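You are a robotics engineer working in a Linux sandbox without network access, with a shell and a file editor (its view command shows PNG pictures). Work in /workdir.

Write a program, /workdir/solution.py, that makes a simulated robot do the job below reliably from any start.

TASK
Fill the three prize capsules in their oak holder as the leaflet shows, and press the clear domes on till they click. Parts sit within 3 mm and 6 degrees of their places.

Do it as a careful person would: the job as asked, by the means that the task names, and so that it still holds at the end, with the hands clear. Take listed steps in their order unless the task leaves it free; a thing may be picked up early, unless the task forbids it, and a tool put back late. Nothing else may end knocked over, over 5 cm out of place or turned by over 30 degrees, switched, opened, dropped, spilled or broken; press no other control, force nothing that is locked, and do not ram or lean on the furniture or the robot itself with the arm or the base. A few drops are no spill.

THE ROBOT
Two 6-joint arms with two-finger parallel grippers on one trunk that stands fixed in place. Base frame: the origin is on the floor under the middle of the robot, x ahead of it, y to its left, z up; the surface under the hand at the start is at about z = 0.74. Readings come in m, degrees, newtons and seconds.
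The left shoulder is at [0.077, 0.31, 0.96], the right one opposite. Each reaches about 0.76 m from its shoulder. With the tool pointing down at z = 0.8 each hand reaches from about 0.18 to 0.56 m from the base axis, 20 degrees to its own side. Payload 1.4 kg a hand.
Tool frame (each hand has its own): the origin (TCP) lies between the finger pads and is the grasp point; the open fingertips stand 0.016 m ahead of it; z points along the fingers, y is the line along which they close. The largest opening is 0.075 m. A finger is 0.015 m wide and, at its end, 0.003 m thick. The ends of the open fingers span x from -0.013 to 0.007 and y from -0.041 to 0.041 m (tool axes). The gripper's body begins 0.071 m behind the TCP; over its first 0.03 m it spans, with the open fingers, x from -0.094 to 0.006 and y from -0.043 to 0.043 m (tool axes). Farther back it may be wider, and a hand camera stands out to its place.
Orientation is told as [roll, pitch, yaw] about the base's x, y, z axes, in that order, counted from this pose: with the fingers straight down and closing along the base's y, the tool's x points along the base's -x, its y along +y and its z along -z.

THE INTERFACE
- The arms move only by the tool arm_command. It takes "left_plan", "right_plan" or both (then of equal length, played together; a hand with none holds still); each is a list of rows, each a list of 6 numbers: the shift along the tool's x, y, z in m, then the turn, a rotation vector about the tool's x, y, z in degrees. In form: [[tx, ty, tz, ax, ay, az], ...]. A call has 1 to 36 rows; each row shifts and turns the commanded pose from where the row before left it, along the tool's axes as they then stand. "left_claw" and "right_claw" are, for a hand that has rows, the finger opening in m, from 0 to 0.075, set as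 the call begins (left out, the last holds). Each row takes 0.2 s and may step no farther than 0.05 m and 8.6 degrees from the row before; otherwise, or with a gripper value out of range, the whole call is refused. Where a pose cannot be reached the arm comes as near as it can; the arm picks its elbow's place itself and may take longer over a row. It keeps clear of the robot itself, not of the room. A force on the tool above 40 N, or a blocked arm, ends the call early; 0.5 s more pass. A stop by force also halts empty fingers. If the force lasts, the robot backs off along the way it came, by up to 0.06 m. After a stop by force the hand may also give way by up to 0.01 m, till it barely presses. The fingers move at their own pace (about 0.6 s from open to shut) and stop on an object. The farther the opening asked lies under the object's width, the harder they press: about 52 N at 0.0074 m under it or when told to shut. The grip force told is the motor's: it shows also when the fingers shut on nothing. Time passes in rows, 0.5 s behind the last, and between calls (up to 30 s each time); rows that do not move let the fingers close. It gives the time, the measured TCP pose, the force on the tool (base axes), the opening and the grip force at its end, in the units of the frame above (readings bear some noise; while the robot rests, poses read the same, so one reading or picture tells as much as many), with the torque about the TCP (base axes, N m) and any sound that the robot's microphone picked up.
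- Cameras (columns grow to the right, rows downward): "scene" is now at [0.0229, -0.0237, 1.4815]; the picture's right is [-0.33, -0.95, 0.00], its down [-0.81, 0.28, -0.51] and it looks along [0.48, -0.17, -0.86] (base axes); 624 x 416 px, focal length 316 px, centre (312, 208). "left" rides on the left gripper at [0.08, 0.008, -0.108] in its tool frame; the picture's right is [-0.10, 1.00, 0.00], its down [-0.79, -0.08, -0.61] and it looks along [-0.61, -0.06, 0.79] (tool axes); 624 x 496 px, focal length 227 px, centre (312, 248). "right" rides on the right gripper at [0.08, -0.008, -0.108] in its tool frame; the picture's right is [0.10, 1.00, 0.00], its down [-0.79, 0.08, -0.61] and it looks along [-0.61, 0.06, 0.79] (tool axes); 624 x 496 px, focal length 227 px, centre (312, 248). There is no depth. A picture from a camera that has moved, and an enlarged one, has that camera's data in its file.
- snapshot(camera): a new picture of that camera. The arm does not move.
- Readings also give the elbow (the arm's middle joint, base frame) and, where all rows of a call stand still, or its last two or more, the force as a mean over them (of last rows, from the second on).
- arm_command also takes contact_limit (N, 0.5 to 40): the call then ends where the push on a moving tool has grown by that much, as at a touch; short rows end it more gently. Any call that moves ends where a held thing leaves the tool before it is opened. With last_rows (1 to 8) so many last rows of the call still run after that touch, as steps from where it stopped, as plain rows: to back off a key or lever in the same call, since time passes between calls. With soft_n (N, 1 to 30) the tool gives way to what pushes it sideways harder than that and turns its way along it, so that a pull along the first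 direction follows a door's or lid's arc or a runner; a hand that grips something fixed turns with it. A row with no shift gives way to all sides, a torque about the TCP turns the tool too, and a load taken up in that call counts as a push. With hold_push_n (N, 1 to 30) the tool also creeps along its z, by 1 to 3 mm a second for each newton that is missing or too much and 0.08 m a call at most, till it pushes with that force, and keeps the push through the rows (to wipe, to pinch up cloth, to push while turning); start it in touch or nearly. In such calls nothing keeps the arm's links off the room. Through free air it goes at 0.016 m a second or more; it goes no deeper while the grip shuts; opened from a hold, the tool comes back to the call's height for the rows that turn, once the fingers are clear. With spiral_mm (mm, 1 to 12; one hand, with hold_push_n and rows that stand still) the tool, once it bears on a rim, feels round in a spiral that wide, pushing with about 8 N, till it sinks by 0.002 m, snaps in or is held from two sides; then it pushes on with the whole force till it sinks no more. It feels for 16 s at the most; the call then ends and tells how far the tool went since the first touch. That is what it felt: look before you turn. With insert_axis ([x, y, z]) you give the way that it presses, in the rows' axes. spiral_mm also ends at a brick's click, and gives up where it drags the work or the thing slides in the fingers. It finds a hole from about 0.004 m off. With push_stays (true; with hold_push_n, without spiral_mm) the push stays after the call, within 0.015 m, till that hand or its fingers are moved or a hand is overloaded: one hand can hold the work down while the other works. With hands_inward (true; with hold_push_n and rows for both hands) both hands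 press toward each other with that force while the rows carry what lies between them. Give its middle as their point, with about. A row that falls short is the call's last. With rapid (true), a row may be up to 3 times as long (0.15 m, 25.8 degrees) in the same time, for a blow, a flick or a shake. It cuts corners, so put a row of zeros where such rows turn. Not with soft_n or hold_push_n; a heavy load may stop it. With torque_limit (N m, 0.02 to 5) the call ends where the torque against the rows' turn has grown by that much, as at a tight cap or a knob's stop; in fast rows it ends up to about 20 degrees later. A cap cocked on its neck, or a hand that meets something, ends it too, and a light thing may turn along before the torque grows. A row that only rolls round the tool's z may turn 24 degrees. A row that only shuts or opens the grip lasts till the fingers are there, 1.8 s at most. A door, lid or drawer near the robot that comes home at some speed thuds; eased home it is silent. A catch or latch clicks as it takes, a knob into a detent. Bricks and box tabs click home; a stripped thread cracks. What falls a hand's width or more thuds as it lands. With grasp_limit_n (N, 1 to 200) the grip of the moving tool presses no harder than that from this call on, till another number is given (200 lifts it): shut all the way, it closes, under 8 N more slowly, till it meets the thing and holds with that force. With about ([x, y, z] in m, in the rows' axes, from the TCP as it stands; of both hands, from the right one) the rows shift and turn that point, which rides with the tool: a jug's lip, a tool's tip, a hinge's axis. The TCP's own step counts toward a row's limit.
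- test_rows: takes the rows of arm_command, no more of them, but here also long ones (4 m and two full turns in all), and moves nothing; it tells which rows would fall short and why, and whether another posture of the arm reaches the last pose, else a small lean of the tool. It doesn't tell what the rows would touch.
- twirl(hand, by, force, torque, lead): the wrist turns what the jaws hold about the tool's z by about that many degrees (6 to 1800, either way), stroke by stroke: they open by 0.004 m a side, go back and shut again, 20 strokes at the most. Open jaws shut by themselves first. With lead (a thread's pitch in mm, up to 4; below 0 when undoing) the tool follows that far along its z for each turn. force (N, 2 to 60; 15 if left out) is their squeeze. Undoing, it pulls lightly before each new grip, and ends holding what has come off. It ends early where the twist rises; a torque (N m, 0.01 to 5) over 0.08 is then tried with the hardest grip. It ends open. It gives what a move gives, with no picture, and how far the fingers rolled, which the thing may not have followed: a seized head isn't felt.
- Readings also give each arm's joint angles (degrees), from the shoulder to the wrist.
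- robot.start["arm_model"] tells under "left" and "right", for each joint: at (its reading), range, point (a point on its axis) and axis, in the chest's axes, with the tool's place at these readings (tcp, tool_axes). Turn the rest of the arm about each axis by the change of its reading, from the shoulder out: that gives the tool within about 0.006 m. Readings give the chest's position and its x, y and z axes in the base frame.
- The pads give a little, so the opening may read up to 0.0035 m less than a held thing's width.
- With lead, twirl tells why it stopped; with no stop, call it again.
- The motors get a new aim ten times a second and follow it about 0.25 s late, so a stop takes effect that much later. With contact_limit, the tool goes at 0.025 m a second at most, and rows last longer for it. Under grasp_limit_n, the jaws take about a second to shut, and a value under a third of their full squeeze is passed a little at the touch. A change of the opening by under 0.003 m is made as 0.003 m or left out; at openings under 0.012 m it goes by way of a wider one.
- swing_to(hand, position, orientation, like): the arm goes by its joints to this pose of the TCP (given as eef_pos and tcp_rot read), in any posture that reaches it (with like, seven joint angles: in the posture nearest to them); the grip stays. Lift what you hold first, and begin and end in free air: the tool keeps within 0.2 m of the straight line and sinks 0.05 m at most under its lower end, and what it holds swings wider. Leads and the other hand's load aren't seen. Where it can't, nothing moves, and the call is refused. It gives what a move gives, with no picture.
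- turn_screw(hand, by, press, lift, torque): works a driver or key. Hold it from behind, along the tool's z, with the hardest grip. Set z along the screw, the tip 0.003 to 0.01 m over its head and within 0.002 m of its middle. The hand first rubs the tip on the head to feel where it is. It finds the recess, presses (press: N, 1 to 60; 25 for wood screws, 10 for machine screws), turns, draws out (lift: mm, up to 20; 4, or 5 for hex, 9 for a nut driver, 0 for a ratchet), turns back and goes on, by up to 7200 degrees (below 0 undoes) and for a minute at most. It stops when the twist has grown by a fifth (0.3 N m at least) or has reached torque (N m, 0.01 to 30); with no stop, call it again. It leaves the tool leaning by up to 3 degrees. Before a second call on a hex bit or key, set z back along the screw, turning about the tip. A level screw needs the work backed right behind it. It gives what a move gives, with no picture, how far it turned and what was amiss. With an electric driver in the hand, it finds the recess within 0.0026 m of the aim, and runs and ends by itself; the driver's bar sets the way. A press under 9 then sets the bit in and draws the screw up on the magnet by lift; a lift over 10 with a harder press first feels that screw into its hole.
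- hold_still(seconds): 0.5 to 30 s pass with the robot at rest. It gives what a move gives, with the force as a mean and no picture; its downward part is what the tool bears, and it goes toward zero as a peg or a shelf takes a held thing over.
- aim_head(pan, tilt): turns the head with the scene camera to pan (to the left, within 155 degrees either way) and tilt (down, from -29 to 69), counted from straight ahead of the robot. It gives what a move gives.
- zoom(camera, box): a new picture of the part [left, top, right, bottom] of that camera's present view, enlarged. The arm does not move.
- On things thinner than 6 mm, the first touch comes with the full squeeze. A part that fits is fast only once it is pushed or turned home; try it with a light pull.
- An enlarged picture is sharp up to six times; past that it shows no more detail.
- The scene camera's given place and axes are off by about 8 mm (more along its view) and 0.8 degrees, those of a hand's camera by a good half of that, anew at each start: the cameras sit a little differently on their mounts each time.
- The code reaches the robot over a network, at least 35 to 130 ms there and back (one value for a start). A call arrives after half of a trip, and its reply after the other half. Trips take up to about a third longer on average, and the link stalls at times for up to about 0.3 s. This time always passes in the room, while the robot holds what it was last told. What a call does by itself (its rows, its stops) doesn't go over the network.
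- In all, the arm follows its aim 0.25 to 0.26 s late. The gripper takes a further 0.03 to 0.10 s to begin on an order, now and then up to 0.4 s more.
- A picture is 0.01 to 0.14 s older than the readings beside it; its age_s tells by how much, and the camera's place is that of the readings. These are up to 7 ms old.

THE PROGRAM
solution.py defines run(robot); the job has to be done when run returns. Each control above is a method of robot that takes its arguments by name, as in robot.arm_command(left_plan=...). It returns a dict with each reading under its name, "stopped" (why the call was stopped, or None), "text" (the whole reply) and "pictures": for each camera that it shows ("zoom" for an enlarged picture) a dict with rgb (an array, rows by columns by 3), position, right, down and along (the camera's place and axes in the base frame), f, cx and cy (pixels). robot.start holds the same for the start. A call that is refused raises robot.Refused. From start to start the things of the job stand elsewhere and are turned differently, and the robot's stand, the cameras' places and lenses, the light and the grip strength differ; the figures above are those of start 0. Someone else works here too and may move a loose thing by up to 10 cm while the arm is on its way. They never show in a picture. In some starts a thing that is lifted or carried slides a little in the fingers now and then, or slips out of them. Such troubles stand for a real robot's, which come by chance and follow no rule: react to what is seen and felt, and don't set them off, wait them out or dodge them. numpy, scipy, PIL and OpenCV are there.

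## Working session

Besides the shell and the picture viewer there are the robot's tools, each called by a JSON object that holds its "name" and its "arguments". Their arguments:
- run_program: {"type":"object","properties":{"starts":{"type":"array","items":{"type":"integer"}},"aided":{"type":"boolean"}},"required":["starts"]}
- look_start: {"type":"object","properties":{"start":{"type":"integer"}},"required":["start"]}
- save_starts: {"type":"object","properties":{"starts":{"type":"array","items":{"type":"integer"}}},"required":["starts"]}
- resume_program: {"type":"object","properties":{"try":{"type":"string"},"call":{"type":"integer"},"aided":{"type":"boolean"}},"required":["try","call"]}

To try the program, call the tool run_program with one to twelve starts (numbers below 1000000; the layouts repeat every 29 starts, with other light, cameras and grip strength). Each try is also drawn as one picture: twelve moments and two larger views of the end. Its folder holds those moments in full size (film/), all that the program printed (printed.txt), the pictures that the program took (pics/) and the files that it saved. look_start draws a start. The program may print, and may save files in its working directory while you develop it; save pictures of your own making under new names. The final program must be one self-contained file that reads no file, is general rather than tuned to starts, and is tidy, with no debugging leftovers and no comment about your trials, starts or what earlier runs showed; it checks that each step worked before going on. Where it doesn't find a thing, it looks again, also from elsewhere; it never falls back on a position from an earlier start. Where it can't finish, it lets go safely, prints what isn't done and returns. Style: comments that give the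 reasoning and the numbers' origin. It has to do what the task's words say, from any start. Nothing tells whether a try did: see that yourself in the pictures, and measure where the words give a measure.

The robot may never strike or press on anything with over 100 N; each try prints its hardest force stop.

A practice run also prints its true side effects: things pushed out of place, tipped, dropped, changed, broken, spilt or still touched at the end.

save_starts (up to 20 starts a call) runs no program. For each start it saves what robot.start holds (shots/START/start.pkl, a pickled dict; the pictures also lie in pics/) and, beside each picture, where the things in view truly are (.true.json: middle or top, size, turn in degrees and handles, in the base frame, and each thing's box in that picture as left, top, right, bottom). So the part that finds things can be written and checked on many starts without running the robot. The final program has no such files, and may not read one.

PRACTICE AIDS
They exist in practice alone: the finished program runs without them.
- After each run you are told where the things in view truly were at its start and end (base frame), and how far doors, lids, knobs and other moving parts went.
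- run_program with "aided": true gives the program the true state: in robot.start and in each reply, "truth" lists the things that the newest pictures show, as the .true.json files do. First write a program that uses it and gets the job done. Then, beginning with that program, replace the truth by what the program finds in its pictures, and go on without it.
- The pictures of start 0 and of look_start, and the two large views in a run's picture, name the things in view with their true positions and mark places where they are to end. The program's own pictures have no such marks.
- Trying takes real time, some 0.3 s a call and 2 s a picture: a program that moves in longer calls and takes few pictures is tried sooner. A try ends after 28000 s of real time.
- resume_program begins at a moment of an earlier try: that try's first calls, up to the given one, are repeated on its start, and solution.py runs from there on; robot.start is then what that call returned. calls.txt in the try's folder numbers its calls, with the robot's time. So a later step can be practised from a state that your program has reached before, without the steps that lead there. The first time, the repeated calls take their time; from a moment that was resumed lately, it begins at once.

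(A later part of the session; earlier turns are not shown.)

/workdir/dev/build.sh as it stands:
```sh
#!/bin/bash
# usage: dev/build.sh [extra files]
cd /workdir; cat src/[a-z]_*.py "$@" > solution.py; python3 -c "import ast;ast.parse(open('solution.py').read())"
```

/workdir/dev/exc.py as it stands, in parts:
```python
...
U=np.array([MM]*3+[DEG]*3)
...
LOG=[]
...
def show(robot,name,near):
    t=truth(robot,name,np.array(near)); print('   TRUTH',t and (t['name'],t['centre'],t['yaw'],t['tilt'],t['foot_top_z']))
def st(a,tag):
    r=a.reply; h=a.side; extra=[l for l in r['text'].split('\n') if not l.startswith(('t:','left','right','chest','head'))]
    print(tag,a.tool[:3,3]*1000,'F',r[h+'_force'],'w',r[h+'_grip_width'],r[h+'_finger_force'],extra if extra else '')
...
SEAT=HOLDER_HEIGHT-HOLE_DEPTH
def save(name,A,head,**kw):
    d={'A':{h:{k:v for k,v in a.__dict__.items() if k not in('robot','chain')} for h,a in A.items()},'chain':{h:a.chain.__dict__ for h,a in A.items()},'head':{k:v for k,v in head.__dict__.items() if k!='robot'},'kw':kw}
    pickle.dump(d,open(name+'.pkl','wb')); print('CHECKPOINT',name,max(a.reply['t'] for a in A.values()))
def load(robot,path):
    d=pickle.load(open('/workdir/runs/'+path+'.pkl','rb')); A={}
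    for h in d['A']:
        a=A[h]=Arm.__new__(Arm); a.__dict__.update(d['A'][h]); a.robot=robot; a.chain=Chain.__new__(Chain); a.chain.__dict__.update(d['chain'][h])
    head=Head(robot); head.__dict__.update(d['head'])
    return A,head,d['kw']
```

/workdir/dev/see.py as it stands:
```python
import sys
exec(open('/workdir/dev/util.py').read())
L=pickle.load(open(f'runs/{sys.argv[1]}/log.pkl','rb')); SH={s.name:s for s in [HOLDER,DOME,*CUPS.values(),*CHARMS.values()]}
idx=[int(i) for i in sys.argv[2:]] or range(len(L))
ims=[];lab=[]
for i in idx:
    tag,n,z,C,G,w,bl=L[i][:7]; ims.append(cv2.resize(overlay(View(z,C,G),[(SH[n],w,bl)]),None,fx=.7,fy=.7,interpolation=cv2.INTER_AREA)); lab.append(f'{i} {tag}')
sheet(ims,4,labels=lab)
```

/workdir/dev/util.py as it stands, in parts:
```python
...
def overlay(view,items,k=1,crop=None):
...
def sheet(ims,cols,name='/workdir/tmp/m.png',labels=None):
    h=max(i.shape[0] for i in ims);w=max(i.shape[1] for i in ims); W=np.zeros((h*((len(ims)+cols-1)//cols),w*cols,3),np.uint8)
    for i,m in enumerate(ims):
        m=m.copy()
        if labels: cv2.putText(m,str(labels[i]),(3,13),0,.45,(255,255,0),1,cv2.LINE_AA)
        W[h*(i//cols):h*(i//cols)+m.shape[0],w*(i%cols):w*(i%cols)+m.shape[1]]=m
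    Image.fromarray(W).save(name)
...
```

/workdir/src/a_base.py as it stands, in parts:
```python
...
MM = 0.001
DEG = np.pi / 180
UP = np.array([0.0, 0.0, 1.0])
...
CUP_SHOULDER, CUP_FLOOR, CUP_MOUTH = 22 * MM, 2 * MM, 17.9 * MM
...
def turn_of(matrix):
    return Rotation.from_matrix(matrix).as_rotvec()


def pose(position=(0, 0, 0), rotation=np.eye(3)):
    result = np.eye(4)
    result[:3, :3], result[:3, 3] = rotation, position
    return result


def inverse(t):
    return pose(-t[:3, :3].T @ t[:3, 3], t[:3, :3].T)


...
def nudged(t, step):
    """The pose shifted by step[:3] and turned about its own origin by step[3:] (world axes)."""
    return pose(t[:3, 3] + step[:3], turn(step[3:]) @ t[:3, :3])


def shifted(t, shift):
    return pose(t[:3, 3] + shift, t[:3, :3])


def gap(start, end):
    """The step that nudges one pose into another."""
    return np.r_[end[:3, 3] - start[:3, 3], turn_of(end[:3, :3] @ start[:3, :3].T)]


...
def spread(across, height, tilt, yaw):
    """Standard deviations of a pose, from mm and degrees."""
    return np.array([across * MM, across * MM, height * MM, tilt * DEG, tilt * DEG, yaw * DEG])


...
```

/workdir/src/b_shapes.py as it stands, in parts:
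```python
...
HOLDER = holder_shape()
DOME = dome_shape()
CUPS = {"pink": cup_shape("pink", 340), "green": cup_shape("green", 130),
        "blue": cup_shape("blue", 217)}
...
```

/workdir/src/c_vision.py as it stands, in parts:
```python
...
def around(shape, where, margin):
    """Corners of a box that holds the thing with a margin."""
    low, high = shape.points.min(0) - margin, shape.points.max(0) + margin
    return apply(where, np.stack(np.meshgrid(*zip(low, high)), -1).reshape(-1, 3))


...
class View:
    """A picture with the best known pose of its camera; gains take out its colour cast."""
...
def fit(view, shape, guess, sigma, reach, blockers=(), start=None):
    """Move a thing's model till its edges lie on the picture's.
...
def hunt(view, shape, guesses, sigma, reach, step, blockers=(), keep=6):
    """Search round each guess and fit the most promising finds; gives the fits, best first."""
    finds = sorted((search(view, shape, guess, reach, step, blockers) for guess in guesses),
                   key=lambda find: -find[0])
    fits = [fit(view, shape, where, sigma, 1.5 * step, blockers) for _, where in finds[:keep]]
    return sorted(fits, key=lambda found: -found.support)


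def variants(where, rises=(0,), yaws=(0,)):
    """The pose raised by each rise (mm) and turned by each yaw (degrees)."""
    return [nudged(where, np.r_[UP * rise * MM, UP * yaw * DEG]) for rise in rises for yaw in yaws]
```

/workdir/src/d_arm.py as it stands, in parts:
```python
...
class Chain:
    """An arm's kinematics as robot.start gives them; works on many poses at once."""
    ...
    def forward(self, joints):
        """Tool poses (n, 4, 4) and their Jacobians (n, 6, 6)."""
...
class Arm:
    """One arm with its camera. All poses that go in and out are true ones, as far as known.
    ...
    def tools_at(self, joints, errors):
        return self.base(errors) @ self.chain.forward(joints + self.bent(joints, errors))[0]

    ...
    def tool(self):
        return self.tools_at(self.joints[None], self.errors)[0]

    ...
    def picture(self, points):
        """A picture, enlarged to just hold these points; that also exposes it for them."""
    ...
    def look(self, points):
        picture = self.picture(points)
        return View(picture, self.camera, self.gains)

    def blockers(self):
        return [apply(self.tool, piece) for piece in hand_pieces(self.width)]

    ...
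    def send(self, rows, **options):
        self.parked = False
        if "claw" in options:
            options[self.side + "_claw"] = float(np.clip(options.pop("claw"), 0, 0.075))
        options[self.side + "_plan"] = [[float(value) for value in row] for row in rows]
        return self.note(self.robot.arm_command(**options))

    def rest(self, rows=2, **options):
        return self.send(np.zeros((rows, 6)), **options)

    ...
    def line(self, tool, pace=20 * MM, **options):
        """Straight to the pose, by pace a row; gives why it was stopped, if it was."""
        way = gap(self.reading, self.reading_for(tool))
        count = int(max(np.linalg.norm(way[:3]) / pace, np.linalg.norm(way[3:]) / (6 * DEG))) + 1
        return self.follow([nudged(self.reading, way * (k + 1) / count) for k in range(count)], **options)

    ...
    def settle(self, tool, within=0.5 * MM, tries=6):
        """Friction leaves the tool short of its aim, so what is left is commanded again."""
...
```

View /workdir/tmp/m.png

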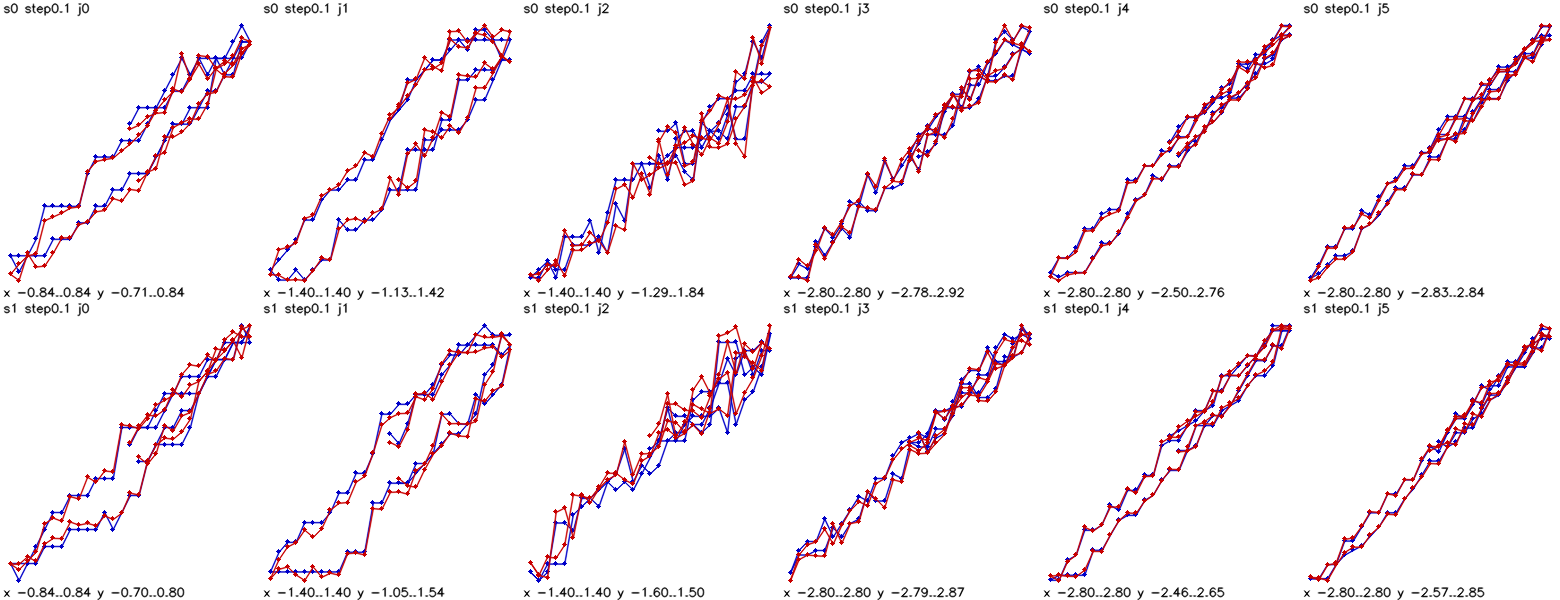

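```bash
cd /workdir && cat > dev/ex7.py <<'EOF'
def near(a,goal,lat=.4*MM,ver=1*MM,tries=12):
    for i in range(tries):
        m=gap(a.tool,goal)
        if np.linalg.norm(m[:2])<lat and abs(m[2])<ver: break
        a.line(goal)
    print('   near',i,gap(goal,a.tool)/U)
def both(a,held,H,cup,tag):
    cw=shifted(H,UP*SEAT)
    z=a.picture(np.vstack([around(DOME,a.tool@held,.004),around(cup,cw,.004)])); v=View(z,a.camera,a.gains)
    f=hunt(v,DOME,variants(a.tool@held,(-1,0,1)),spread(2,2,2,1),.002,.001)[0]
    g=hunt(v,cup,variants(cw,(-1,0,1)),spread(2,1,1,1),.002,.001,a.blockers())[0]
    LOG.append((tag,'dome',z,a.camera,a.gains,f.where,(),a.tool,None)); LOG.append((tag,cup.name,z,a.camera,a.gains,g.where,a.blockers(),a.tool,None))
    print('   both',tag,round(f.support,2),round(g.support,2),'dome-held',gap(a.tool@held,f.where)/U,'cup-H',gap(cw,g.where)/U,'dome-cup',gap(g.where,f.where)[:5]/U[:5])
    return f,g
def run(robot):
  try:
    A,head,kw=load(robot,'013_start0/c3'); a=A['right']; a.rest(); H=head.holder; tgt,held=kw['tgt'],kw['held']; cup=CUPS['green']; hole=H[:3,3]
    H2=tgt@held; H2=pose(H2[:3,3]-H2[:3,2]*(SEAT+CUP_SHOULDER),H2[:3,:3])
    both(a,held,H2,cup,'20')
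    a.line(shifted(tgt,UP*.012),pace=.003); near(a,shifted(tgt,UP*.009)); f,g=both(a,held,H2,cup,'9'); show(robot,'dome',hole); show(robot,'cup',hole)
    a.rest(4,claw=.055); st(a,'open'); show(robot,'dome',hole); both(a,inverse(a.tool)@tgt@held,H2,cup,'released')
    head.look(around(HOLDER,H,.02)); save('c4',A,head,tgt=tgt,held=held)
  finally: pickle.dump(LOG,open('log.pkl','wb'))
EOF
dev/build.sh dev/exc.py dev/ex7.py
```

```text
(no output)
```

{"name": "resume_program", "arguments": {"try": "013_start0", "call": 149, "aided": true}}

```text
start 0: the program ran to its end; ended at 219 s after 25 calls; force stops 0; side effects: none; picture: runs/015_start0/film.png
truly, at the start (base frame, m): capsule cup middle [0.637, 0.135, 0.754], turned -1.0 degrees; puffy star charm middle [0.46, -0.048, 0.746], turned -119.0 degrees; capsule cup middle [0.448, 0.219, 0.754], turned 127.0 degrees; puffy heart charm middle [0.39, 0.09, 0.746], turned 45.0 degrees; capsule cup middle [0.554, 0.163, 0.754], turned -105.0 degrees; puffy flower charm middle [0.524, 0.231, 0.746], turned -58.0 degrees; capsule dome middle [0.516, -0.4, 0.754], turned -139.0 degrees; capsule dome middle [0.659, -0.34, 0.754], turned -102.0 degrees; capsule dome middle [0.326, -0.2, 0.754], turned -52.0 degrees; gumball bead middle [0.475, 0.445, 0.764], turned -90.0 degrees; gumball bead middle [0.475, 0.495, 0.764], turned -90.0 degrees; gumball bead middle [0.475, 0.395, 0.764], turned -90.0 degrees; bead rest middle [0.475, 0.445, 0.747], turned -90.0 degrees; dispenser tube middle [0.555, 0.345, 0.781], turned -90.0 degrees; dispenser lid middle [0.555, 0.42, 0.746], turned -90.0 degrees; catch cup middle [0.555, 0.495, 0.749], turned -90.0 degrees
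truly, at the end (base frame, m): capsule cup middle [0.637, 0.135, 0.754], turned -1.0 degrees; puffy star charm middle [0.46, -0.048, 0.746], turned -119.0 degrees; capsule cup middle [0.51, -0.03, 0.765], turned 101.0 degrees; puffy heart charm middle [0.509, -0.029, 0.76], turned -81.0 degrees; capsule cup middle [0.554, 0.163, 0.754], turned -105.0 degrees; puffy flower charm middle [0.524, 0.231, 0.746], turned -58.0 degrees; capsule dome middle [0.659, -0.34, 0.754], turned -102.0 degrees; capsule dome middle [0.509, -0.03, 0.788], turned -44.0 degrees; puffy butterfly charm middle [0.601, -0.06, 0.746], turned -78.0 degrees; capsule leaflet middle [0.817, 0.02, 0.873], turned -90.0 degrees; gumball bead middle [0.475, 0.495, 0.764], turned -90.0 degrees; gumball bead middle [0.475, 0.445, 0.764], turned -90.0 degrees; bead rest middle [0.475, 0.445, 0.747], turned -90.0 degrees; gumball bead middle [0.475, 0.395, 0.764], turned -90.0 degrees; dispenser tube middle [0.555, 0.345, 0.781], turned -90.0 degrees; catch cup middle [0.555, 0.495, 0.749], turned -90.0 degrees
   both 20 0.72 0.75 dome-held [-0.1 -0.1  0.2  0.4 -0.4  0.1] cup-H [-0.3  1.1  0.3  0.4 -0.2 -0. ] dome-cup [ 0.8 -1.5 41.1  0.5 -0.6]
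   near 11 [ 0.2  0.2  0.7 -0.  -0.   0.1]
   both 9 0.77 0.61 dome-held [-0.1 -0.   0.1  0.3 -0.1 -0. ] cup-H [ 0.6  1.2  0.   0.9 -0.9  0.1] dome-cup [-0.3 -0.8 31.7 -0.6  0.9]
   TRUTH ('capsule dome', [0.511, -0.029, 0.796], -40.0, 0, [0.782, 0.81])
   TRUTH ('capsule cup', [0.51, -0.03, 0.765], 101.0, 0, [0.751, 0.779])
open [508.2 -36.3 801.8] F [1.0, -0.6, -0.1] w 0.0548 0.0 
   TRUTH ('capsule dome', [0.509, -0.03, 0.788], -44.0, 0, [0.774, 0.802])
   both released 0.8 0.41 dome-held [-1.3 -0.2  2.2  0.6 -0.1  0.2] cup-H [-1.  -1.   2.   0.6 -0.4 -0. ] dome-cup [-0.   1.1 22.4 -0.   0.3]
CHECKPOINT c4 218.4
```

```bash
cd /workdir && python3 dev/see.py 015_start0; ls runs/015_start0/pics | tail -5; cat runs/015_start0/calls.txt | tail -4
```

```text
199_scene.png
201_zoom.json
201_zoom.png
202_zoom.json
202_zoom.png
171 217.6 s snapshot
172 218.4 s arm_command
173 218.4 s zoom
174 218.7 s zoom
```

View /workdir/tmp/m.png

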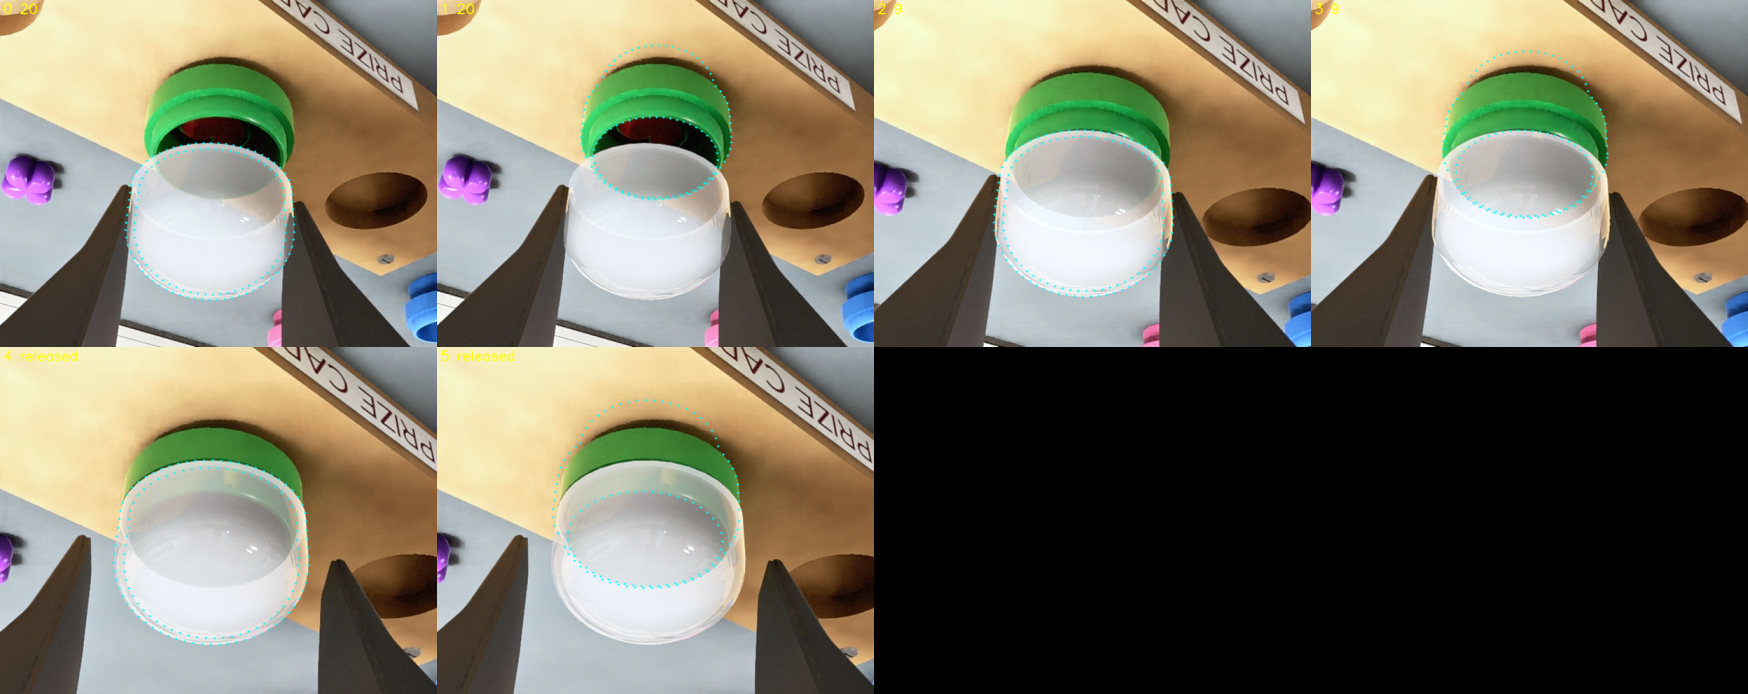

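```bash
cd /workdir && cat > dev/ex7.py <<'EOF'
def run(robot):
  try:
    A,head,kw=load(robot,'015_start0/c4'); a=A['right']; a.rest(); H=head.holder; tgt,held=kw['tgt'],kw['held']; cup=CUPS['green']; hole=H[:3,3]
    goal=shifted(tgt,np.array([-1.3,-.2,2.5])*MM); a.line(goal,pace=.003); a.settle(goal,.001); st(a,'down')
    a.rest(6,claw=0,grasp_limit_n=40); st(a,'gripped'); show(robot,'dome',hole)
    K=np.array([100,100,100,30,30,30.]); q0=a.joints.copy(); cmd=np.zeros(6); D=[]
    arm=(tgt@held)[:3,3]-tgt[:3,3]
    for f in (2,4,6,8,10,12,14,16,18,20,22,24,26,28,30,20,10,4,0,0):
        J=a.chain.forward(a.joints[None])[1][0]
        W=-np.r_[a.reply['right_force'],a.reply['right_wrist_torque']]; F=-UP*f; want=np.r_[F,np.cross(arm,F)]
        dq=J.T@(want-W)/K*.8; T0,T1=a.chain.forward(np.array([q0+cmd,q0+cmd+dq]))[0]; cmd+=dq
        n=int(np.linalg.norm(gap(T0,T1)[:3])/.004)+1; P=[nudged(T0,gap(T0,T1)*k/n) for k in range(n+1)]
        rows=[np.r_[(s:=inverse(p)@q)[:3,3],np.degrees(turn_of(s[:3,:3]))] for p,q in zip(P,P[1:])]
        a.send(rows+[np.zeros(6)]*2); st(a,'f%d'%f)
        W=-np.r_[a.reply['right_force'],a.reply['right_wrist_torque']]
        D.append((q0+cmd-a.joints,J.T@W)); print('      lag',D[-1][0]/DEG,'tau',D[-1][1],'M',a.reply['right_wrist_torque'],'dq',(a.joints-q0)/DEG)
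        if f in(14,30): show(robot,'dome',hole)
    print({k:v for k,v in a.reply.items() if k not in('pictures','truth','text')})
    a.rest(4,claw=.06); st(a,'open'); a.line(shifted(a.tool,UP*.03)); show(robot,'dome',hole); show(robot,'cup',hole)
    pickle.dump(D,open('k.pkl','wb'))
  finally: pickle.dump(LOG,open('log.pkl','wb'))
EOF
dev/build.sh dev/exc.py dev/ex7.py
```

```text
(no output)
```

{"name": "resume_program", "arguments": {"try": "015_start0", "call": 174, "aided": true}}

```text
start 0: the program ran to its end; ended at 260 s after 32 calls; force stops 0; side effects: none; picture: runs/016_start0/film.png
truly, at the start (base frame, m): capsule cup middle [0.637, 0.135, 0.754], turned -1.0 degrees; puffy star charm middle [0.46, -0.048, 0.746], turned -119.0 degrees; capsule cup middle [0.448, 0.219, 0.754], turned 127.0 degrees; puffy heart charm middle [0.39, 0.09, 0.746], turned 45.0 degrees; capsule cup middle [0.554, 0.163, 0.754], turned -105.0 degrees; puffy flower charm middle [0.524, 0.231, 0.746], turned -58.0 degrees; capsule dome middle [0.516, -0.4, 0.754], turned -139.0 degrees; capsule dome middle [0.659, -0.34, 0.754], turned -102.0 degrees; capsule dome middle [0.326, -0.2, 0.754], turned -52.0 degrees; gumball bead middle [0.475, 0.445, 0.764], turned -90.0 degrees; gumball bead middle [0.475, 0.495, 0.764], turned -90.0 degrees; gumball bead middle [0.475, 0.395, 0.764], turned -90.0 degrees; bead rest middle [0.475, 0.445, 0.747], turned -90.0 degrees; dispenser tube middle [0.555, 0.345, 0.781], turned -90.0 degrees; dispenser lid middle [0.555, 0.42, 0.746], turned -90.0 degrees; catch cup middle [0.555, 0.495, 0.749], turned -90.0 degrees
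truly, at the end (base frame, m): capsule cup middle [0.637, 0.135, 0.754], turned -1.0 degrees; puffy star charm middle [0.46, -0.048, 0.746], turned -119.0 degrees; capsule cup middle [0.511, -0.03, 0.765], turned 101.0 degrees; puffy heart charm middle [0.51, -0.03, 0.76], turned -81.0 degrees; capsule cup middle [0.554, 0.163, 0.754], turned -105.0 degrees; puffy flower charm middle [0.524, 0.231, 0.746], turned -58.0 degrees; capsule dome middle [0.659, -0.34, 0.754], turned -102.0 degrees; capsule dome middle [0.511, -0.03, 0.787], turned -44.0 degrees; puffy butterfly charm middle [0.601, -0.06, 0.746], turned -78.0 degrees; capsule leaflet middle [0.817, 0.02, 0.873], turned -90.0 degrees; gumball bead middle [0.475, 0.495, 0.764], turned -90.0 degrees; gumball bead middle [0.475, 0.445, 0.764], turned -90.0 degrees; bead rest middle [0.475, 0.445, 0.747], turned -90.0 degrees; gumball bead middle [0.475, 0.395, 0.764], turned -90.0 degrees; dispenser tube middle [0.555, 0.345, 0.781], turned -90.0 degrees; catch cup middle [0.555, 0.495, 0.749], turned -90.0 degrees
au [-0.4 14.   7.7  1.   0.3 -0.1] M [0.06, -0.08, -0.02] dq [ 0.1  1.   1.7 -1.1  0.2 -0. ]
   TRUTH ('capsule dome', [0.51, -0.03, 0.787], -44.0, 0, [0.772, 0.801])
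f20 [508.3 -35.6 793.6] F [-1.0, -0.8, 7.3] w 0.0422 35.5 ['stops so far: 1', 'stopped in row 1 (right hand): the arm was blocked; the commanded pose is now the measured one']
      lag [ 0.2  9.6  4.8  7.7  0.1 -0.1] tau [ 0.1  3.4  1.6 -0.   0.   0. ] M [-0.02, 0.01, 0.01] dq [ 0.  -0.3  1.2 -1.5  0.2  0.1]
f10 [508.3 -36.  793.5] F [-1.0, -1.4, 4.7] w 0.0422 36.2 ['stops so far: 1']
      lag [ 0.2 10.3  5.5  8.4  0.2 -0.1] tau [ 0.4  2.1  0.9 -0.1 -0.1  0. ] M [0.01, 0.01, 0.0] dq [-0.  -0.2  1.1 -1.4  0.1  0.1]
f4 [508.9 -36.9 793.3] F [0.7, 0.0, 4.8] w 0.0422 35.2 ['stops so far: 1']
      lag [ 0.2 10.1  5.9  8.7  0.4 -0.2] tau [ 0.2  2.5  1.6  0.4 -0.   0. ] M [0.01, -0.04, -0.01] dq [-0.1 -0.1  0.9 -1.2  0.1  0.1]
f0 [509.2 -37.1 794.1] F [-0.3, 0.0, 2.1] w 0.0422 36.1 ['stops so far: 1']
      lag [ 0.1  9.   5.3  7.9  0.3 -0.2] tau [-0.1  1.   0.6  0.1  0.  -0. ] M [0.02, -0.03, 0.01] dq [-0.1 -0.1  0.8 -1.1  0.2  0.1]
f0 [508.9 -36.8 794.5] F [0.9, 1.2, 2.1] w 0.0422 35.7 ['stops so far: 1']
      lag [ 0.1  9.   4.2  8.6  0.2 -0.2] tau [-0.3  1.3  1.1  0.5  0.2 -0. ] M [0.06, 0.01, 0.01] dq [-0.1 -0.6  1.6 -1.8  0.3  0.1]
{'stopped': None, 't': 257.2, 'left_eef_pos': [0.2204, 0.5208, 1.0], 'left_tcp_rot': [0.2, 0.0, -0.1], 'left_force': [-0.6, 0.2, 0.5], 'left_mean force': [-0.04, -0.2, -0.16], 'left_wrist_torque': [0.05, 0.0, 0.01], 'left_grip_width': 0.0281, 'left_finger_force': 0.1, 'left_joint angles': [-47.1, 6.2, 0.0, 93.5, 80.2, 90.1, -47.3], 'left_elbow': [0.093, 0.336, 1.222], 'right_eef_pos': [0.5062, -0.0288, 0.7953], 'right_tcp_rot': [2.6, -22.7, 29.9], 'right_force': [0.9, 1.2, 2.1], 'right_mean force': [1.41, 0.9, 2.24], 'right_wrist_torque': [0.06, 0.01, 0.01], 'right_grip_width': 0.0422, 'right_finger_force': 35.7, 'right_joint angles': [30.5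, 53.5, 0.0, 69.6, 34.3, 87.6, 0.5], 'right_elbow': [0.2601, -0.182, 1.1171], "right joints allow a turn about the tool's z of": [120.0, -120.0], 'chest position': [-0.0002, 0.0002, 0.96], 'chest axes': [[1.0, 0.0, 0.0], [0.0, 1.0, 0.0], [0.0, 0.0, 1.0]], 'head pan, tilt': [0.0, 58.0], 'stops so far': 1}
open [506.3 -38.6 793.6] F [-0.5, 0.9, 0.9] w 0.0602 0.0 ['stops so far: 1']
   TRUTH ('capsule dome', [0.511, -0.03, 0.787], -44.0, 0, [0.773, 0.801])
   TRUTH ('capsule cup', [0.511, -0.03, 0.765], 101.0, 0, [0.751, 0.779])
```

```bash
cd /workdir && cat runs/016_start0/printed.txt | cut -c1-260
```

```text
down [507.  -36.3 796.1] F [-1.6, -0.2, 0.2] w 0.0548 0.0 
gripped [507.9 -35.8 796.1] F [0.4, -0.3, 1.4] w 0.0422 35.4 
   TRUTH ('capsule dome', [0.509, -0.03, 0.788], -44.0, 0, [0.774, 0.802])
f2 [507.4 -36.7 795.9] F [0.2, -0.9, -0.3] w 0.0422 36.3 
      lag [-0.1  0.2  0.  -0.2 -0.  -0.1] tau [ 0.5 -0.2 -0.1 -0.1 -0.2  0. ] M [0.01, -0.03, 0.0] dq [-0.  -0.   0.   0.2  0.1  0.1]
f4 [508.  -38.  795.1] F [0.4, 0.1, 3.4] w 0.0422 36.0 
      lag [-0.1  1.   0.7  0.2  0.3 -0.1] tau [0.  1.8 1.1 0.3 0.  0. ] M [0.03, 0.01, 0.03] dq [-0.2  0.1 -0.   0.2  0.1  0. ]
f6 [507.9 -37.8 794.7] F [0.5, 0.3, 4.5] w 0.0422 35.6 
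      lag [-0.2  1.7  0.8  0.6  0.2 -0.2] tau [ 0.   2.3  1.5  0.3  0.  -0. ] M [0.0, 0.01, -0.01] dq [-0.1  0.   0.2 -0.   0.2  0.1]
f8 [508.3 -37.6 794.1] F [-0.9, 0.4, 8.0] w 0.0422 36.0 
      lag [-0.2  2.4  1.1  0.9  0.2 -0.2] tau [-0.4  3.9  2.1  0.2  0.2 -0.1] M [0.01, 0.01, -0.04] dq [-0.1  0.1  0.2 -0.3  0.2  0.1]
f10 [507.9 -37.2 793.7] F [1.2, 0.6, 8.7] w 0.0422 35.8 
      lag [-0.1  3.   1.2  1.6  0.1 -0. ] tau [ 0.   4.5  2.9  0.7  0.1 -0. ] M [-0.01, 0.05, 0.02] dq [-0.1  0.   0.5 -0.6  0.1 -0. ]
f12 [508.2 -37.1 793.2] F [-0.9, -1.4, 10.3] w 0.0422 36.0 
      lag [-0.1  3.7  1.4  1.8  0.2 -0. ] tau [ 0.4  4.9  2.5  0.1 -0.1  0. ] M [-0.03, -0.01, -0.02] dq [-0.1  0.   0.6 -0.8  0.1 -0. ]
f14 [508.5 -37.5 792.4] F [-0.6, -0.4, 13.0] w 0.0422 35.6 
      lag [-0.2  4.6  2.1  2.8  0.3 -0.3] tau [ 0.   6.4  3.5  0.5  0.1 -0. ] M [-0.02, -0.01, 0.01] dq [-0.1  0.1  0.7 -0.9  0.3  0.2]
   TRUTH ('capsule dome', [0.511, -0.03, 0.788], -44.0, 1, [0.773, 0.802])
f16 [508.4 -37.7 791.7] F [-0.6, 1.2, 14.5] w 0.0422 35.3 
      lag [-0.2  5.1  3.1  3.   0.5 -0.2] tau [-0.7  7.3  4.2  0.7  0.3 -0.1] M [0.02, 0.0, 0.01] dq [-0.2  0.4  0.2 -0.4  0.1  0.1]
f18 [507.6 -36.6 791.2] F [-1.0, 0.2, 16.0] w 0.0422 35.8 
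      lag [-0.   6.   3.3  3.7  0.2 -0.1] tau [-0.4  7.9  4.4  0.6  0.2 -0. ] M [-0.02, -0.05, 0.02] dq [-0.   0.3  0.5 -0.7  0.1  0.1]
f20 [506.3 -35.9 790.4] F [-1.4, 0.2, 18.8] w 0.0422 35.4 
      lag [ 0.   7.   3.9  4.2  0.2 -0.1] tau [-0.4  9.3  5.1  0.7  0.3 -0.1] M [0.02, -0.05, -0.04] dq [ 0.1  0.4  0.5 -0.6  0.   0.1]
f22 [504.5 -35.8 788.4] F [-0.1, -0.8, 20.5] w 0.0422 35.1 ['heard: snap']
      lag [ 0.1  7.7  4.3  5.  -0.1 -0.1] tau [ 0.3 10.2  5.7  0.8  0.   0. ] M [-0.06, -0.01, 0.04] dq [ 0.2  0.5  0.8 -0.7  0.1  0.1]
f24 [503.4 -37.5 786.6] F [0.6, -0.9, 25.2] w 0.0422 35.4 
      lag [ 0.   8.4  4.9  5.3  0.1 -0.1] tau [ 0.6 12.6  7.2  1.2 -0.  -0. ] M [0.01, -0.02, -0.02] dq [ 0.2  0.7  0.7 -0.3  0.2  0.1]
f26 [504.  -39.3 786.5] F [-0.3, 0.4, 24.4] w 0.0422 35.8 
      lag [-0.   8.9  4.5  6.   0.4 -0.1] tau [-0.2 12.1  6.9  1.1  0.2 -0.1] M [-0.01, -0.03, -0.01] dq [-0.   0.4  1.3 -0.9  0.2 -0. ]
f28 [502.8 -38.5 784.6] F [-0.4, -0.3, 26.5] w 0.0422 35.5 
      lag [-0.1  9.5  5.2  6.3  0.4 -0.1] tau [-0.  13.1  7.3  1.1  0.2 -0. ] M [0.03, -0.01, 0.03] dq [ 0.1  0.7  1.2 -0.7  0.2  0. ]
f30 [501.5 -39.7 780.5] F [-1.5, 0.1, 28.4] w 0.0422 35.7 
      lag [-0.  10.2  5.3  7.4  0.4 -0.1] tau [-0.4 14.   7.7  1.   0.3 -0.1] M [0.06, -0.08, -0.02] dq [ 0.1  1.   1.7 -1.1  0.2 -0. ]
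   TRUTH ('capsule dome', [0.51, -0.03, 0.787], -44.0, 0, [0.772, 0.801])
f20 [508.3 -35.6 793.6] F [-1.0, -0.8, 7.3] w 0.0422 35.5 ['stops so far: 1', 'stopped in row 1 (right hand): the arm was blocked; the commanded pose is now the measured one']
      lag [ 0.2  9.6  4.8  7.7  0.1 -0.1] tau [ 0.1  3.4  1.6 -0.   0.   0. ] M [-0.02, 0.01, 0.01] dq [ 0.  -0.3  1.2 -1.5  0.2  0.1]
f10 [508.3 -36.  793.5] F [-1.0, -1.4, 4.7] w 0.0422 36.2 ['stops so far: 1']
      lag [ 0.2 10.3  5.5  8.4  0.2 -0.1] tau [ 0.4  2.1  0.9 -0.1 -0.1  0. ] M [0.01, 0.01, 0.0] dq [-0.  -0.2  1.1 -1.4  0.1  0.1]
f4 [508.9 -36.9 793.3] F [0.7, 0.0, 4.8] w 0.0422 35.2 ['stops so far: 1']
      lag [ 0.2 10.1  5.9  8.7  0.4 -0.2] tau [ 0.2  2.5  1.6  0.4 -0.   0. ] M [0.01, -0.04, -0.01] dq [-0.1 -0.1  0.9 -1.2  0.1  0.1]
f0 [509.2 -37.1 794.1] F [-0.3, 0.0, 2.1] w 0.0422 36.1 ['stops so far: 1']
      lag [ 0.1  9.   5.3  7.9  0.3 -0.2] tau [-0.1  1.   0.6  0.1  0.  -0. ] M [0.02, -0.03, 0.01] dq [-0.1 -0.1  0.8 -1.1  0.2  0.1]
f0 [508.9 -36.8 794.5] F [0.9, 1.2, 2.1] w 0.0422 35.7 ['stops so far: 1']
      lag [ 0.1  9.   4.2  8.6  0.2 -0.2] tau [-0.3  1.3  1.1  0.5  0.2 -0. ] M [0.06, 0.01, 0.01] dq [-0.1 -0.6  1.6 -1.8  0.3  0.1]
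{'stopped': None, 't': 257.2, 'left_eef_pos': [0.2204, 0.5208, 1.0], 'left_tcp_rot': [0.2, 0.0, -0.1], 'left_force': [-0.6, 0.2, 0.5], 'left_mean force': [-0.04, -0.2, -0.16], 'left_wrist_torque': [0.05, 0.0, 0.01], 'left_grip_width': 0.0281, 'left_finger_forc
open [506.3 -38.6 793.6] F [-0.5, 0.9, 0.9] w 0.0602 0.0 ['stops so far: 1']
   TRUTH ('capsule dome', [0.511, -0.03, 0.787], -44.0, 0, [0.773, 0.801])
   TRUTH ('capsule cup', [0.511, -0.03, 0.765], 101.0, 0, [0.751, 0.779])
```

```bash
cd /workdir && cat > t27.py <<'EOF'
exec(open('dev/util.py').read())
d=pickle.load(open('runs/013_start0/c0.pkl','rb'))
for h in ('left','right'):
    a=Arm.__new__(Arm); a.__dict__.update(d['A'][h]); a.chain=Chain.__new__(Chain); a.chain.__dict__.update(d['chain'][h])
    print(h,a.errors[:6]/U,a.errors[6:18]/DEG,a.errors[18:]/U)
    for j,seen,place,w,on in a.sightings:
        t=np.eye(4) if on else a.tools_at(j[None],a.errors)[0]
        m=gap(place,t@nudged(a.mount,a.errors[18:])@seen); print(on,j/DEG,m/U,'chi',np.linalg.norm(w@m).round(1))
EOF
python3 t27.py; head -60 runs/013_start0/calls.txt | tr '\n' ';'; ls runs/013_start0/pics | grep zoom.png | tr '\n' ' '
```

```text
left [ 13.48 -10.66 -13.03   0.63  -0.9    0.39] [-0.69 -0.89  0.45  3.82 -1.37  0.63 -0.    0.66  0.17  1.2   0.45  0.03] [-2.95 -1.97  2.05 -0.73 -0.29 -0.34]
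True [ 39.58  40.57  66.49  48.07 103.29  27.31] [ 0.04 -0.18 -0.02 -0.69 -0.2  -0.31] chi 1.2
False [ 39.59  40.58  66.46  48.08 103.3   27.32] [ 0.11 -1.24 -0.73 -0.12 -0.4  -0.25] chi 2.9
False [ 34.04  17.36 101.85  24.61  85.42  -8.27] [-0.55  2.73  1.48 -0.04  0.54  0.11] chi 5.0
False [ 41.3   51.81  46.08  64.09 100.13  33.45] [-0.1  -1.16  0.3  -0.01 -0.04 -0.15] chi 2.0
False [ 55.34  46.72  58.12  49.31 118.29  49.57] [ 0.96 -0.48 -0.34  0.15  0.07  0.2 ] chi 1.9
False [ 30.57  45.3   52.29  64.3  101.23  32.83] [-0.42  1.21 -0.26  0.07  0.02  0.15] chi 2.1
right [ 6.23 -4.73  0.22 -0.24 -1.03  0.2 ] [ 0.36 -0.1   0.6   0.09  1.21 -1.18  0.   -1.03 -0.73 -1.21  0.9  -0.  ] [-0.58 -0.85  8.14  0.45 -0.1  -0.25]
True [ 34.96  34.88  71.2   48.96 107.38  33.72] [ 0.04  0.09 -0.03  0.14 -0.1   0.15] chi 0.2
False [ 34.97  34.89  71.17  48.97 107.38  33.73] [-0.14  0.05  0.27 -0.14 -0.07 -0.09] chi 0.9
False [ 26.85   7.99 112.27  27.19  76.05 -16.41] [ 0.29  0.43 -0.74  0.2  -0.03  0.06] chi 1.6
False [20.6  59.54 33.62 73.4  93.13 24.78] [ 0.54 -1.67  0.14 -0.13  0.53 -0.14] chi 3.7
False [ 37.34  14.18 106.22  34.65 111.82  42.52] [-0.3   0.29  0.01  0.04 -0.1   0.1 ] chi 1.0
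False [ 43.55  51.92  41.2   73.76 109.22  60.79] [-0.34  0.7   0.3   0.05 -0.04  0.11] chi 1.3
1 0.9 s swing_to;2 2.5 s swing_to;3 3.8 s aim_head;4 4.8 s hold_still;5 4.9 s snapshot;6 6.2 s zoom;7 14.2 s arm_command;8 15.7 s arm_command;9 16.5 s arm_command;10 16.5 s zoom;11 17.6 s arm_command;12 17.6 s zoom;13 21.3 s arm_command;14 22.0 s arm_command;15 22.1 s zoom;16 25.8 s arm_command;17 26.6 s arm_command;18 26.6 s zoom;19 29.3 s arm_command;20 30.1 s arm_command;21 30.1 s zoom;22 32.6 s arm_command;23 33.3 s arm_command;24 33.4 s zoom;25 35.3 s swing_to;26 43.1 s arm_command;27 45.5 s arm_command;28 46.2 s arm_command;29 46.3 s zoom;30 47.2 s arm_command;31 47.2 s zoom;32 50.3 s arm_command;33 51.1 s arm_command;34 51.1 s zoom;35 54.0 s arm_command;36 54.8 s arm_command;37 54.9 s zoom;38 57.0 s arm_command;39 57.7 s arm_command;40 57.7 s zoom;41 60.4 s arm_command;42 61.1 s arm_command;43 61.2 s zoom;44 64.5 s arm_command;45 65.3 s arm_command;46 65.3 s zoom;47 68.6 s arm_command;48 70.0 s arm_command;49 71.1 s arm_command;50 72.2 s arm_command;51 73.0 s arm_command;52 73.0 s zoom;53 74.7 s arm_command;54 76.5 s arm_command;55 77.8 s arm_command;56 79.0 s arm_command;57 80.1 s arm_command;58 83.1 s arm_command;59 85.0 s arm_command;60 85.8 s arm_command;006_zoom.png 011_zoom.png 013_zoom.png 017_zoom.png 021_zoom.png 024_zoom.png 028_zoom.png 034_zoom.png 036_zoom.png 040_zoom.png 043_zoom.png 047_zoom.png 050_zoom.png 054_zoom.png 061_zoom.png 072_zoom.png 078_zoom.png 080_zoom.png 102_zoom.png 119_zoom.png 128_zoom.png 130_zoom.png 145_zoom.png 154_zoom.png 163_zoom.png 171_zoom.png 173_zoom.png 189_zoom.png 
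```

```bash
cd /workdir && cat runs/013_start0/pics/036_zoom.json; cat > t27.py <<'EOF'
exec(open('dev/util.py').read())
d=pickle.load(open('runs/013_start0/c0.pkl','rb'))
def pic(n):
    j=json.load(open(f'runs/013_start0/pics/{n:03d}_zoom.json')); p=dict(rgb=np.array(Image.open(f'runs/013_start0/pics/{n:03d}_zoom.png'))[...,:3]); 
    p.update(f=j.get('f',j.get('focal_px')),cx=j.get('cx'),cy=j.get('cy')); return p,j
print(pic(36)[1])
EOF
python3 t27.py
```

```text
{"position": [0.3463, 0.0185, 0.9696], "right": [0.2477, 0.968, 0.0399], "down": [0.3908, -0.1376, 0.9101], "along": [0.8865, -0.2099, -0.4124], "f": 307.1, "cx": 313.8, "cy": 335.1, "age_s": 0.041}{'position': [0.3463, 0.0185, 0.9696], 'right': [0.2477, 0.968, 0.0399], 'down': [0.3908, -0.1376, 0.9101], 'along': [0.8865, -0.2099, -0.4124], 'f': 307.1, 'cx': 313.8, 'cy': 335.1, 'age_s': 0.041}
```

```bash
cd /workdir && cat >> t27.py <<'EOF'
ims=[]
S=[s for s in d['A']['left']['sightings'] if not s[4]]
for n,s in zip((36,40,43,47,50),S):
    p,j=pic(n); v=View(p,s[2]@inverse(s[1])); f=fit(v,HOLDER,s[2],spread(30,30,6,6),.001); print(n,f.support,gap(s[2],f.where)/U)
    ims.append(overlay(v,[(HOLDER,s[2])]))
p,j=pic(54); ims.append(p['rgb'])
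sheet(ims,3)
EOF
python3 t27.py
```

```text
{'position': [0.3463, 0.0185, 0.9696], 'right': [0.2477, 0.968, 0.0399], 'down': [0.3908, -0.1376, 0.9101], 'along': [0.8865, -0.2099, -0.4124], 'f': 307.1, 'cx': 313.8, 'cy': 335.1, 'age_s': 0.041}
36 0.8565217391304348 [ 0.    0.   -0.   -0.   -0.01  0.  ]
40 0.7651991614255765 [-0.04  0.03  0.04  0.01  0.01  0.01]
43 0.8065217391304348 [ 0.01  0.   -0.01 -0.   -0.01 -0.  ]
47 0.07317073170731707 [-2.7  -0.31  2.43  0.59  0.49  0.44]
50 0.0963855421686747 [ 1.73  0.32 -4.47  2.12 -2.07  0.39]
```

View /workdir/tmp/m.png

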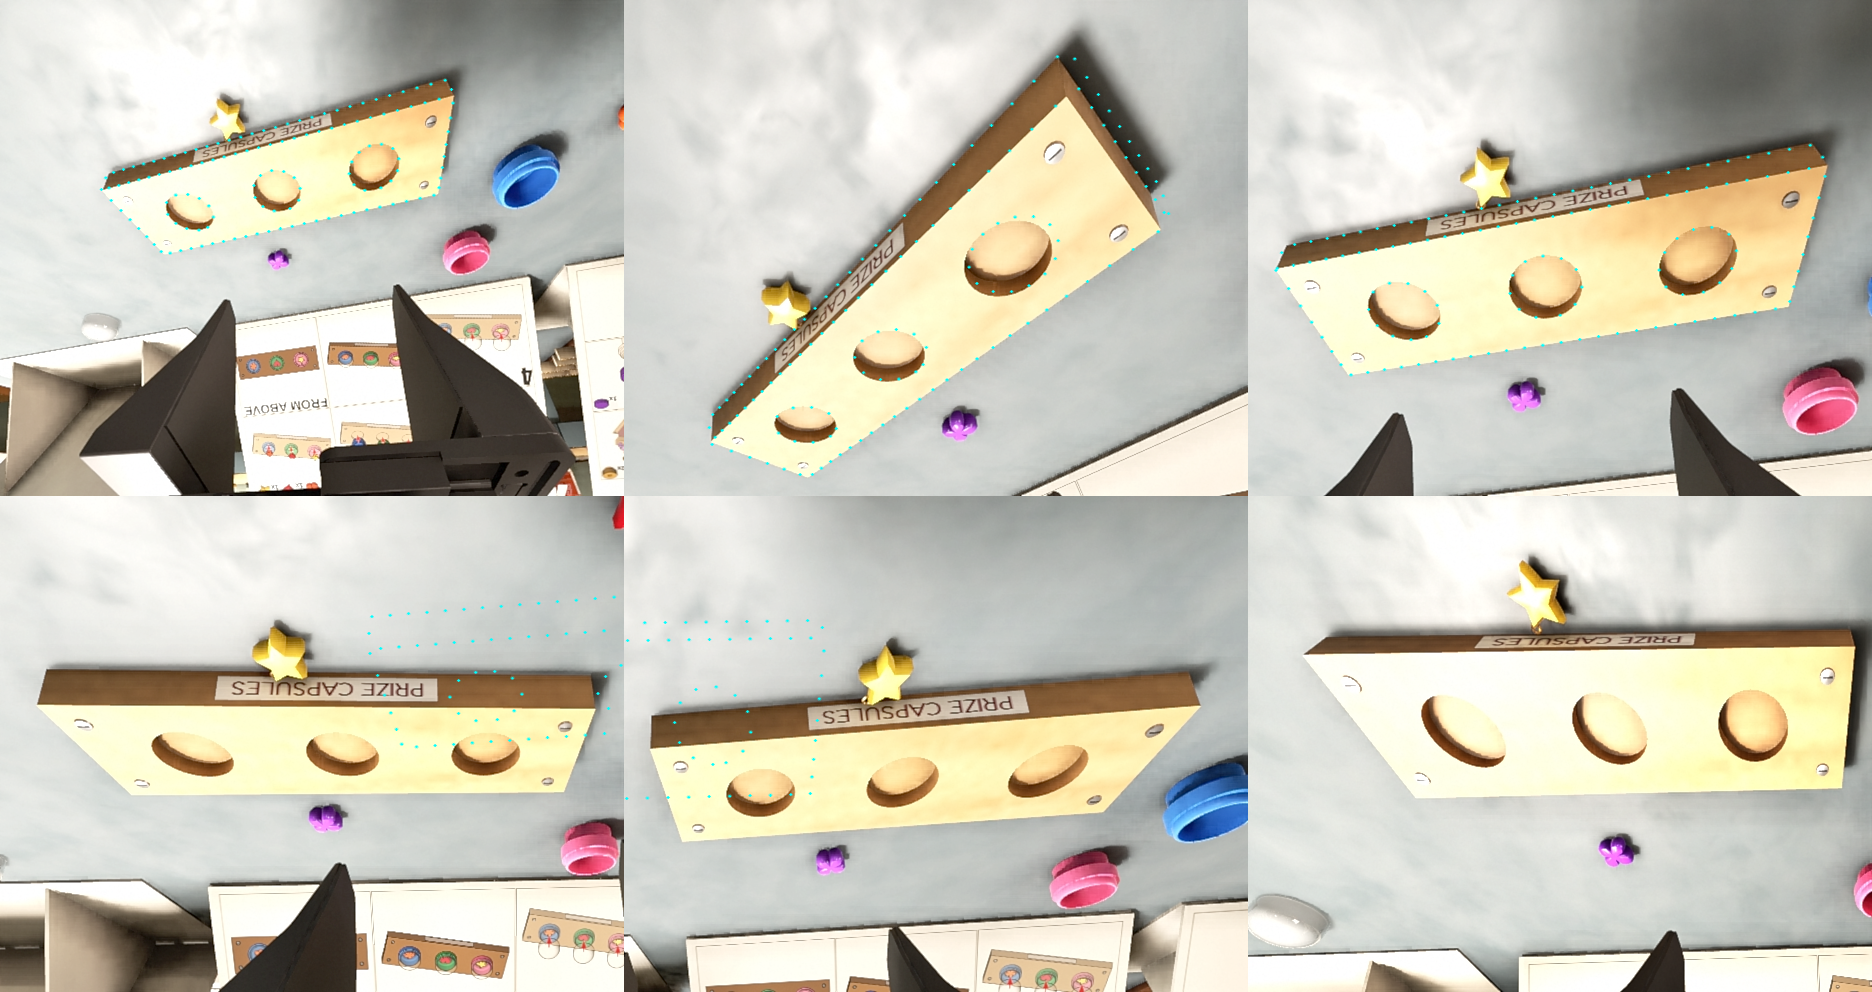

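```bash
cd /workdir && cat dev/ex3.py dev/ex4.py | head -60; cat > t28.py <<'EOF'
exec(open('dev/util.py').read())
ims=[]
for s in (29,30,33,39):
    L=pickle.load(open(f'runs/008_start{s}/log.pkl','rb'))
    if s==29: print({k:(type(v),len(v)) for k,v in L.items()})
    ims+=[t['rgb'] for t in L['tiles']]
sheet(ims,2)
EOF
python3 t28.py
```

```text
def run(robot):
    s=robot.start; A={h:Arm(robot,h) for h in('left','right')}; LOG=[]
    def park(h): A[h].r=robot.swing_to(hand=h,position=[.25,.5 if h=='left' else -.5,1.0],orientation=[0,0,0])
    park('left');park('right')
    def z(cam,p,X,w):
        c=px(p,X); a=p['rgb'].shape[0]/p['rgb'].shape[1]; b=[int(c[0]-w),int(c[1]-w*a),int(c[0]+w),int(c[1]+w*a)]
        try: return robot.zoom(camera=cam,box=b)['pictures']['zoom']
        except robot.Refused as e: print(e)
    a=A['left']
    for t in s['truth']:
        if 'charm' not in t['name'] or 'butter' in t['name']: continue
        X=np.array(t['centre'])
        for lean,out,dz,yaw in ((-5,.085,.04,0),(20,0,.04,0),(20,0,.04,60),(20,0,.04,-60),(40,0,.03,0)):
            az=np.radians(a.azim(X)); R=down(a.azim(X)+yaw,lean); P=X+[out*np.cos(az),out*np.sin(az),dz]
            if a.k.ik(P,R)[1]>1e-3: print('no',t['name'],lean); continue
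            a.go(P+[0,0,.06],R); r=a.go(P,R)
            p=robot.snapshot(camera='left')['pictures']['left']
            LOG.append((t,r,p,z('left',p,X+[0,0,.008],52)))
            a.go(P+[0,0,.06],R)
    park('left')
    robot.aim_head(pan=0,tilt=42)
    p=robot.snapshot(camera='scene')['pictures']['scene']
    LOG.append(z('scene',p,[.69,.0,.79],52))
    pickle.dump(LOG,open('log.pkl','wb'))
def run(robot):
    s=robot.start; LOG={}
    for h in('left','right'): robot.swing_to(hand=h,position=[.22,.52 if h=='left' else -.52,1.0],orientation=[0,0,0])
    robot.aim_head(pan=0,tilt=58); robot.hold_still(seconds=.5)
    r=robot.snapshot(camera='scene'); p=r['pictures']['scene']; LOG['wide']=p; LOG['truth']=r['truth']
    def z(c,f):
        w=312*p['f']/f; b=[c[0]-w,c[1]-w*2/3,c[0]+w,c[1]+w*2/3]
        return robot.zoom(camera='scene',box=[float(x) for x in b])['pictures']['zoom']
    c=px(p,[.45,0,.75]); w=300*p['f']/820
    LOG['tiles']=[z(c+[-w,0],820),z(c+[w,0],820)]
    LOG['close']=[(t,z(px(p,t['centre']),6*p['f'])) for t in r['truth'] if 'dome' in t['name'] or ('charm' in t['name'] and 'butter' not in t['name'])]
    LOG['holder']=z(px(p,[.485,0,.755]),1100)
    pickle.dump(LOG,open('log.pkl','wb'))
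{'wide': (<class 'dict'>, 9), 'truth': (<class 'list'>, 16), 'tiles': (<class 'list'>, 2), 'close': (<class 'list'>, 6), 'holder': (<class 'dict'>, 9)}
```

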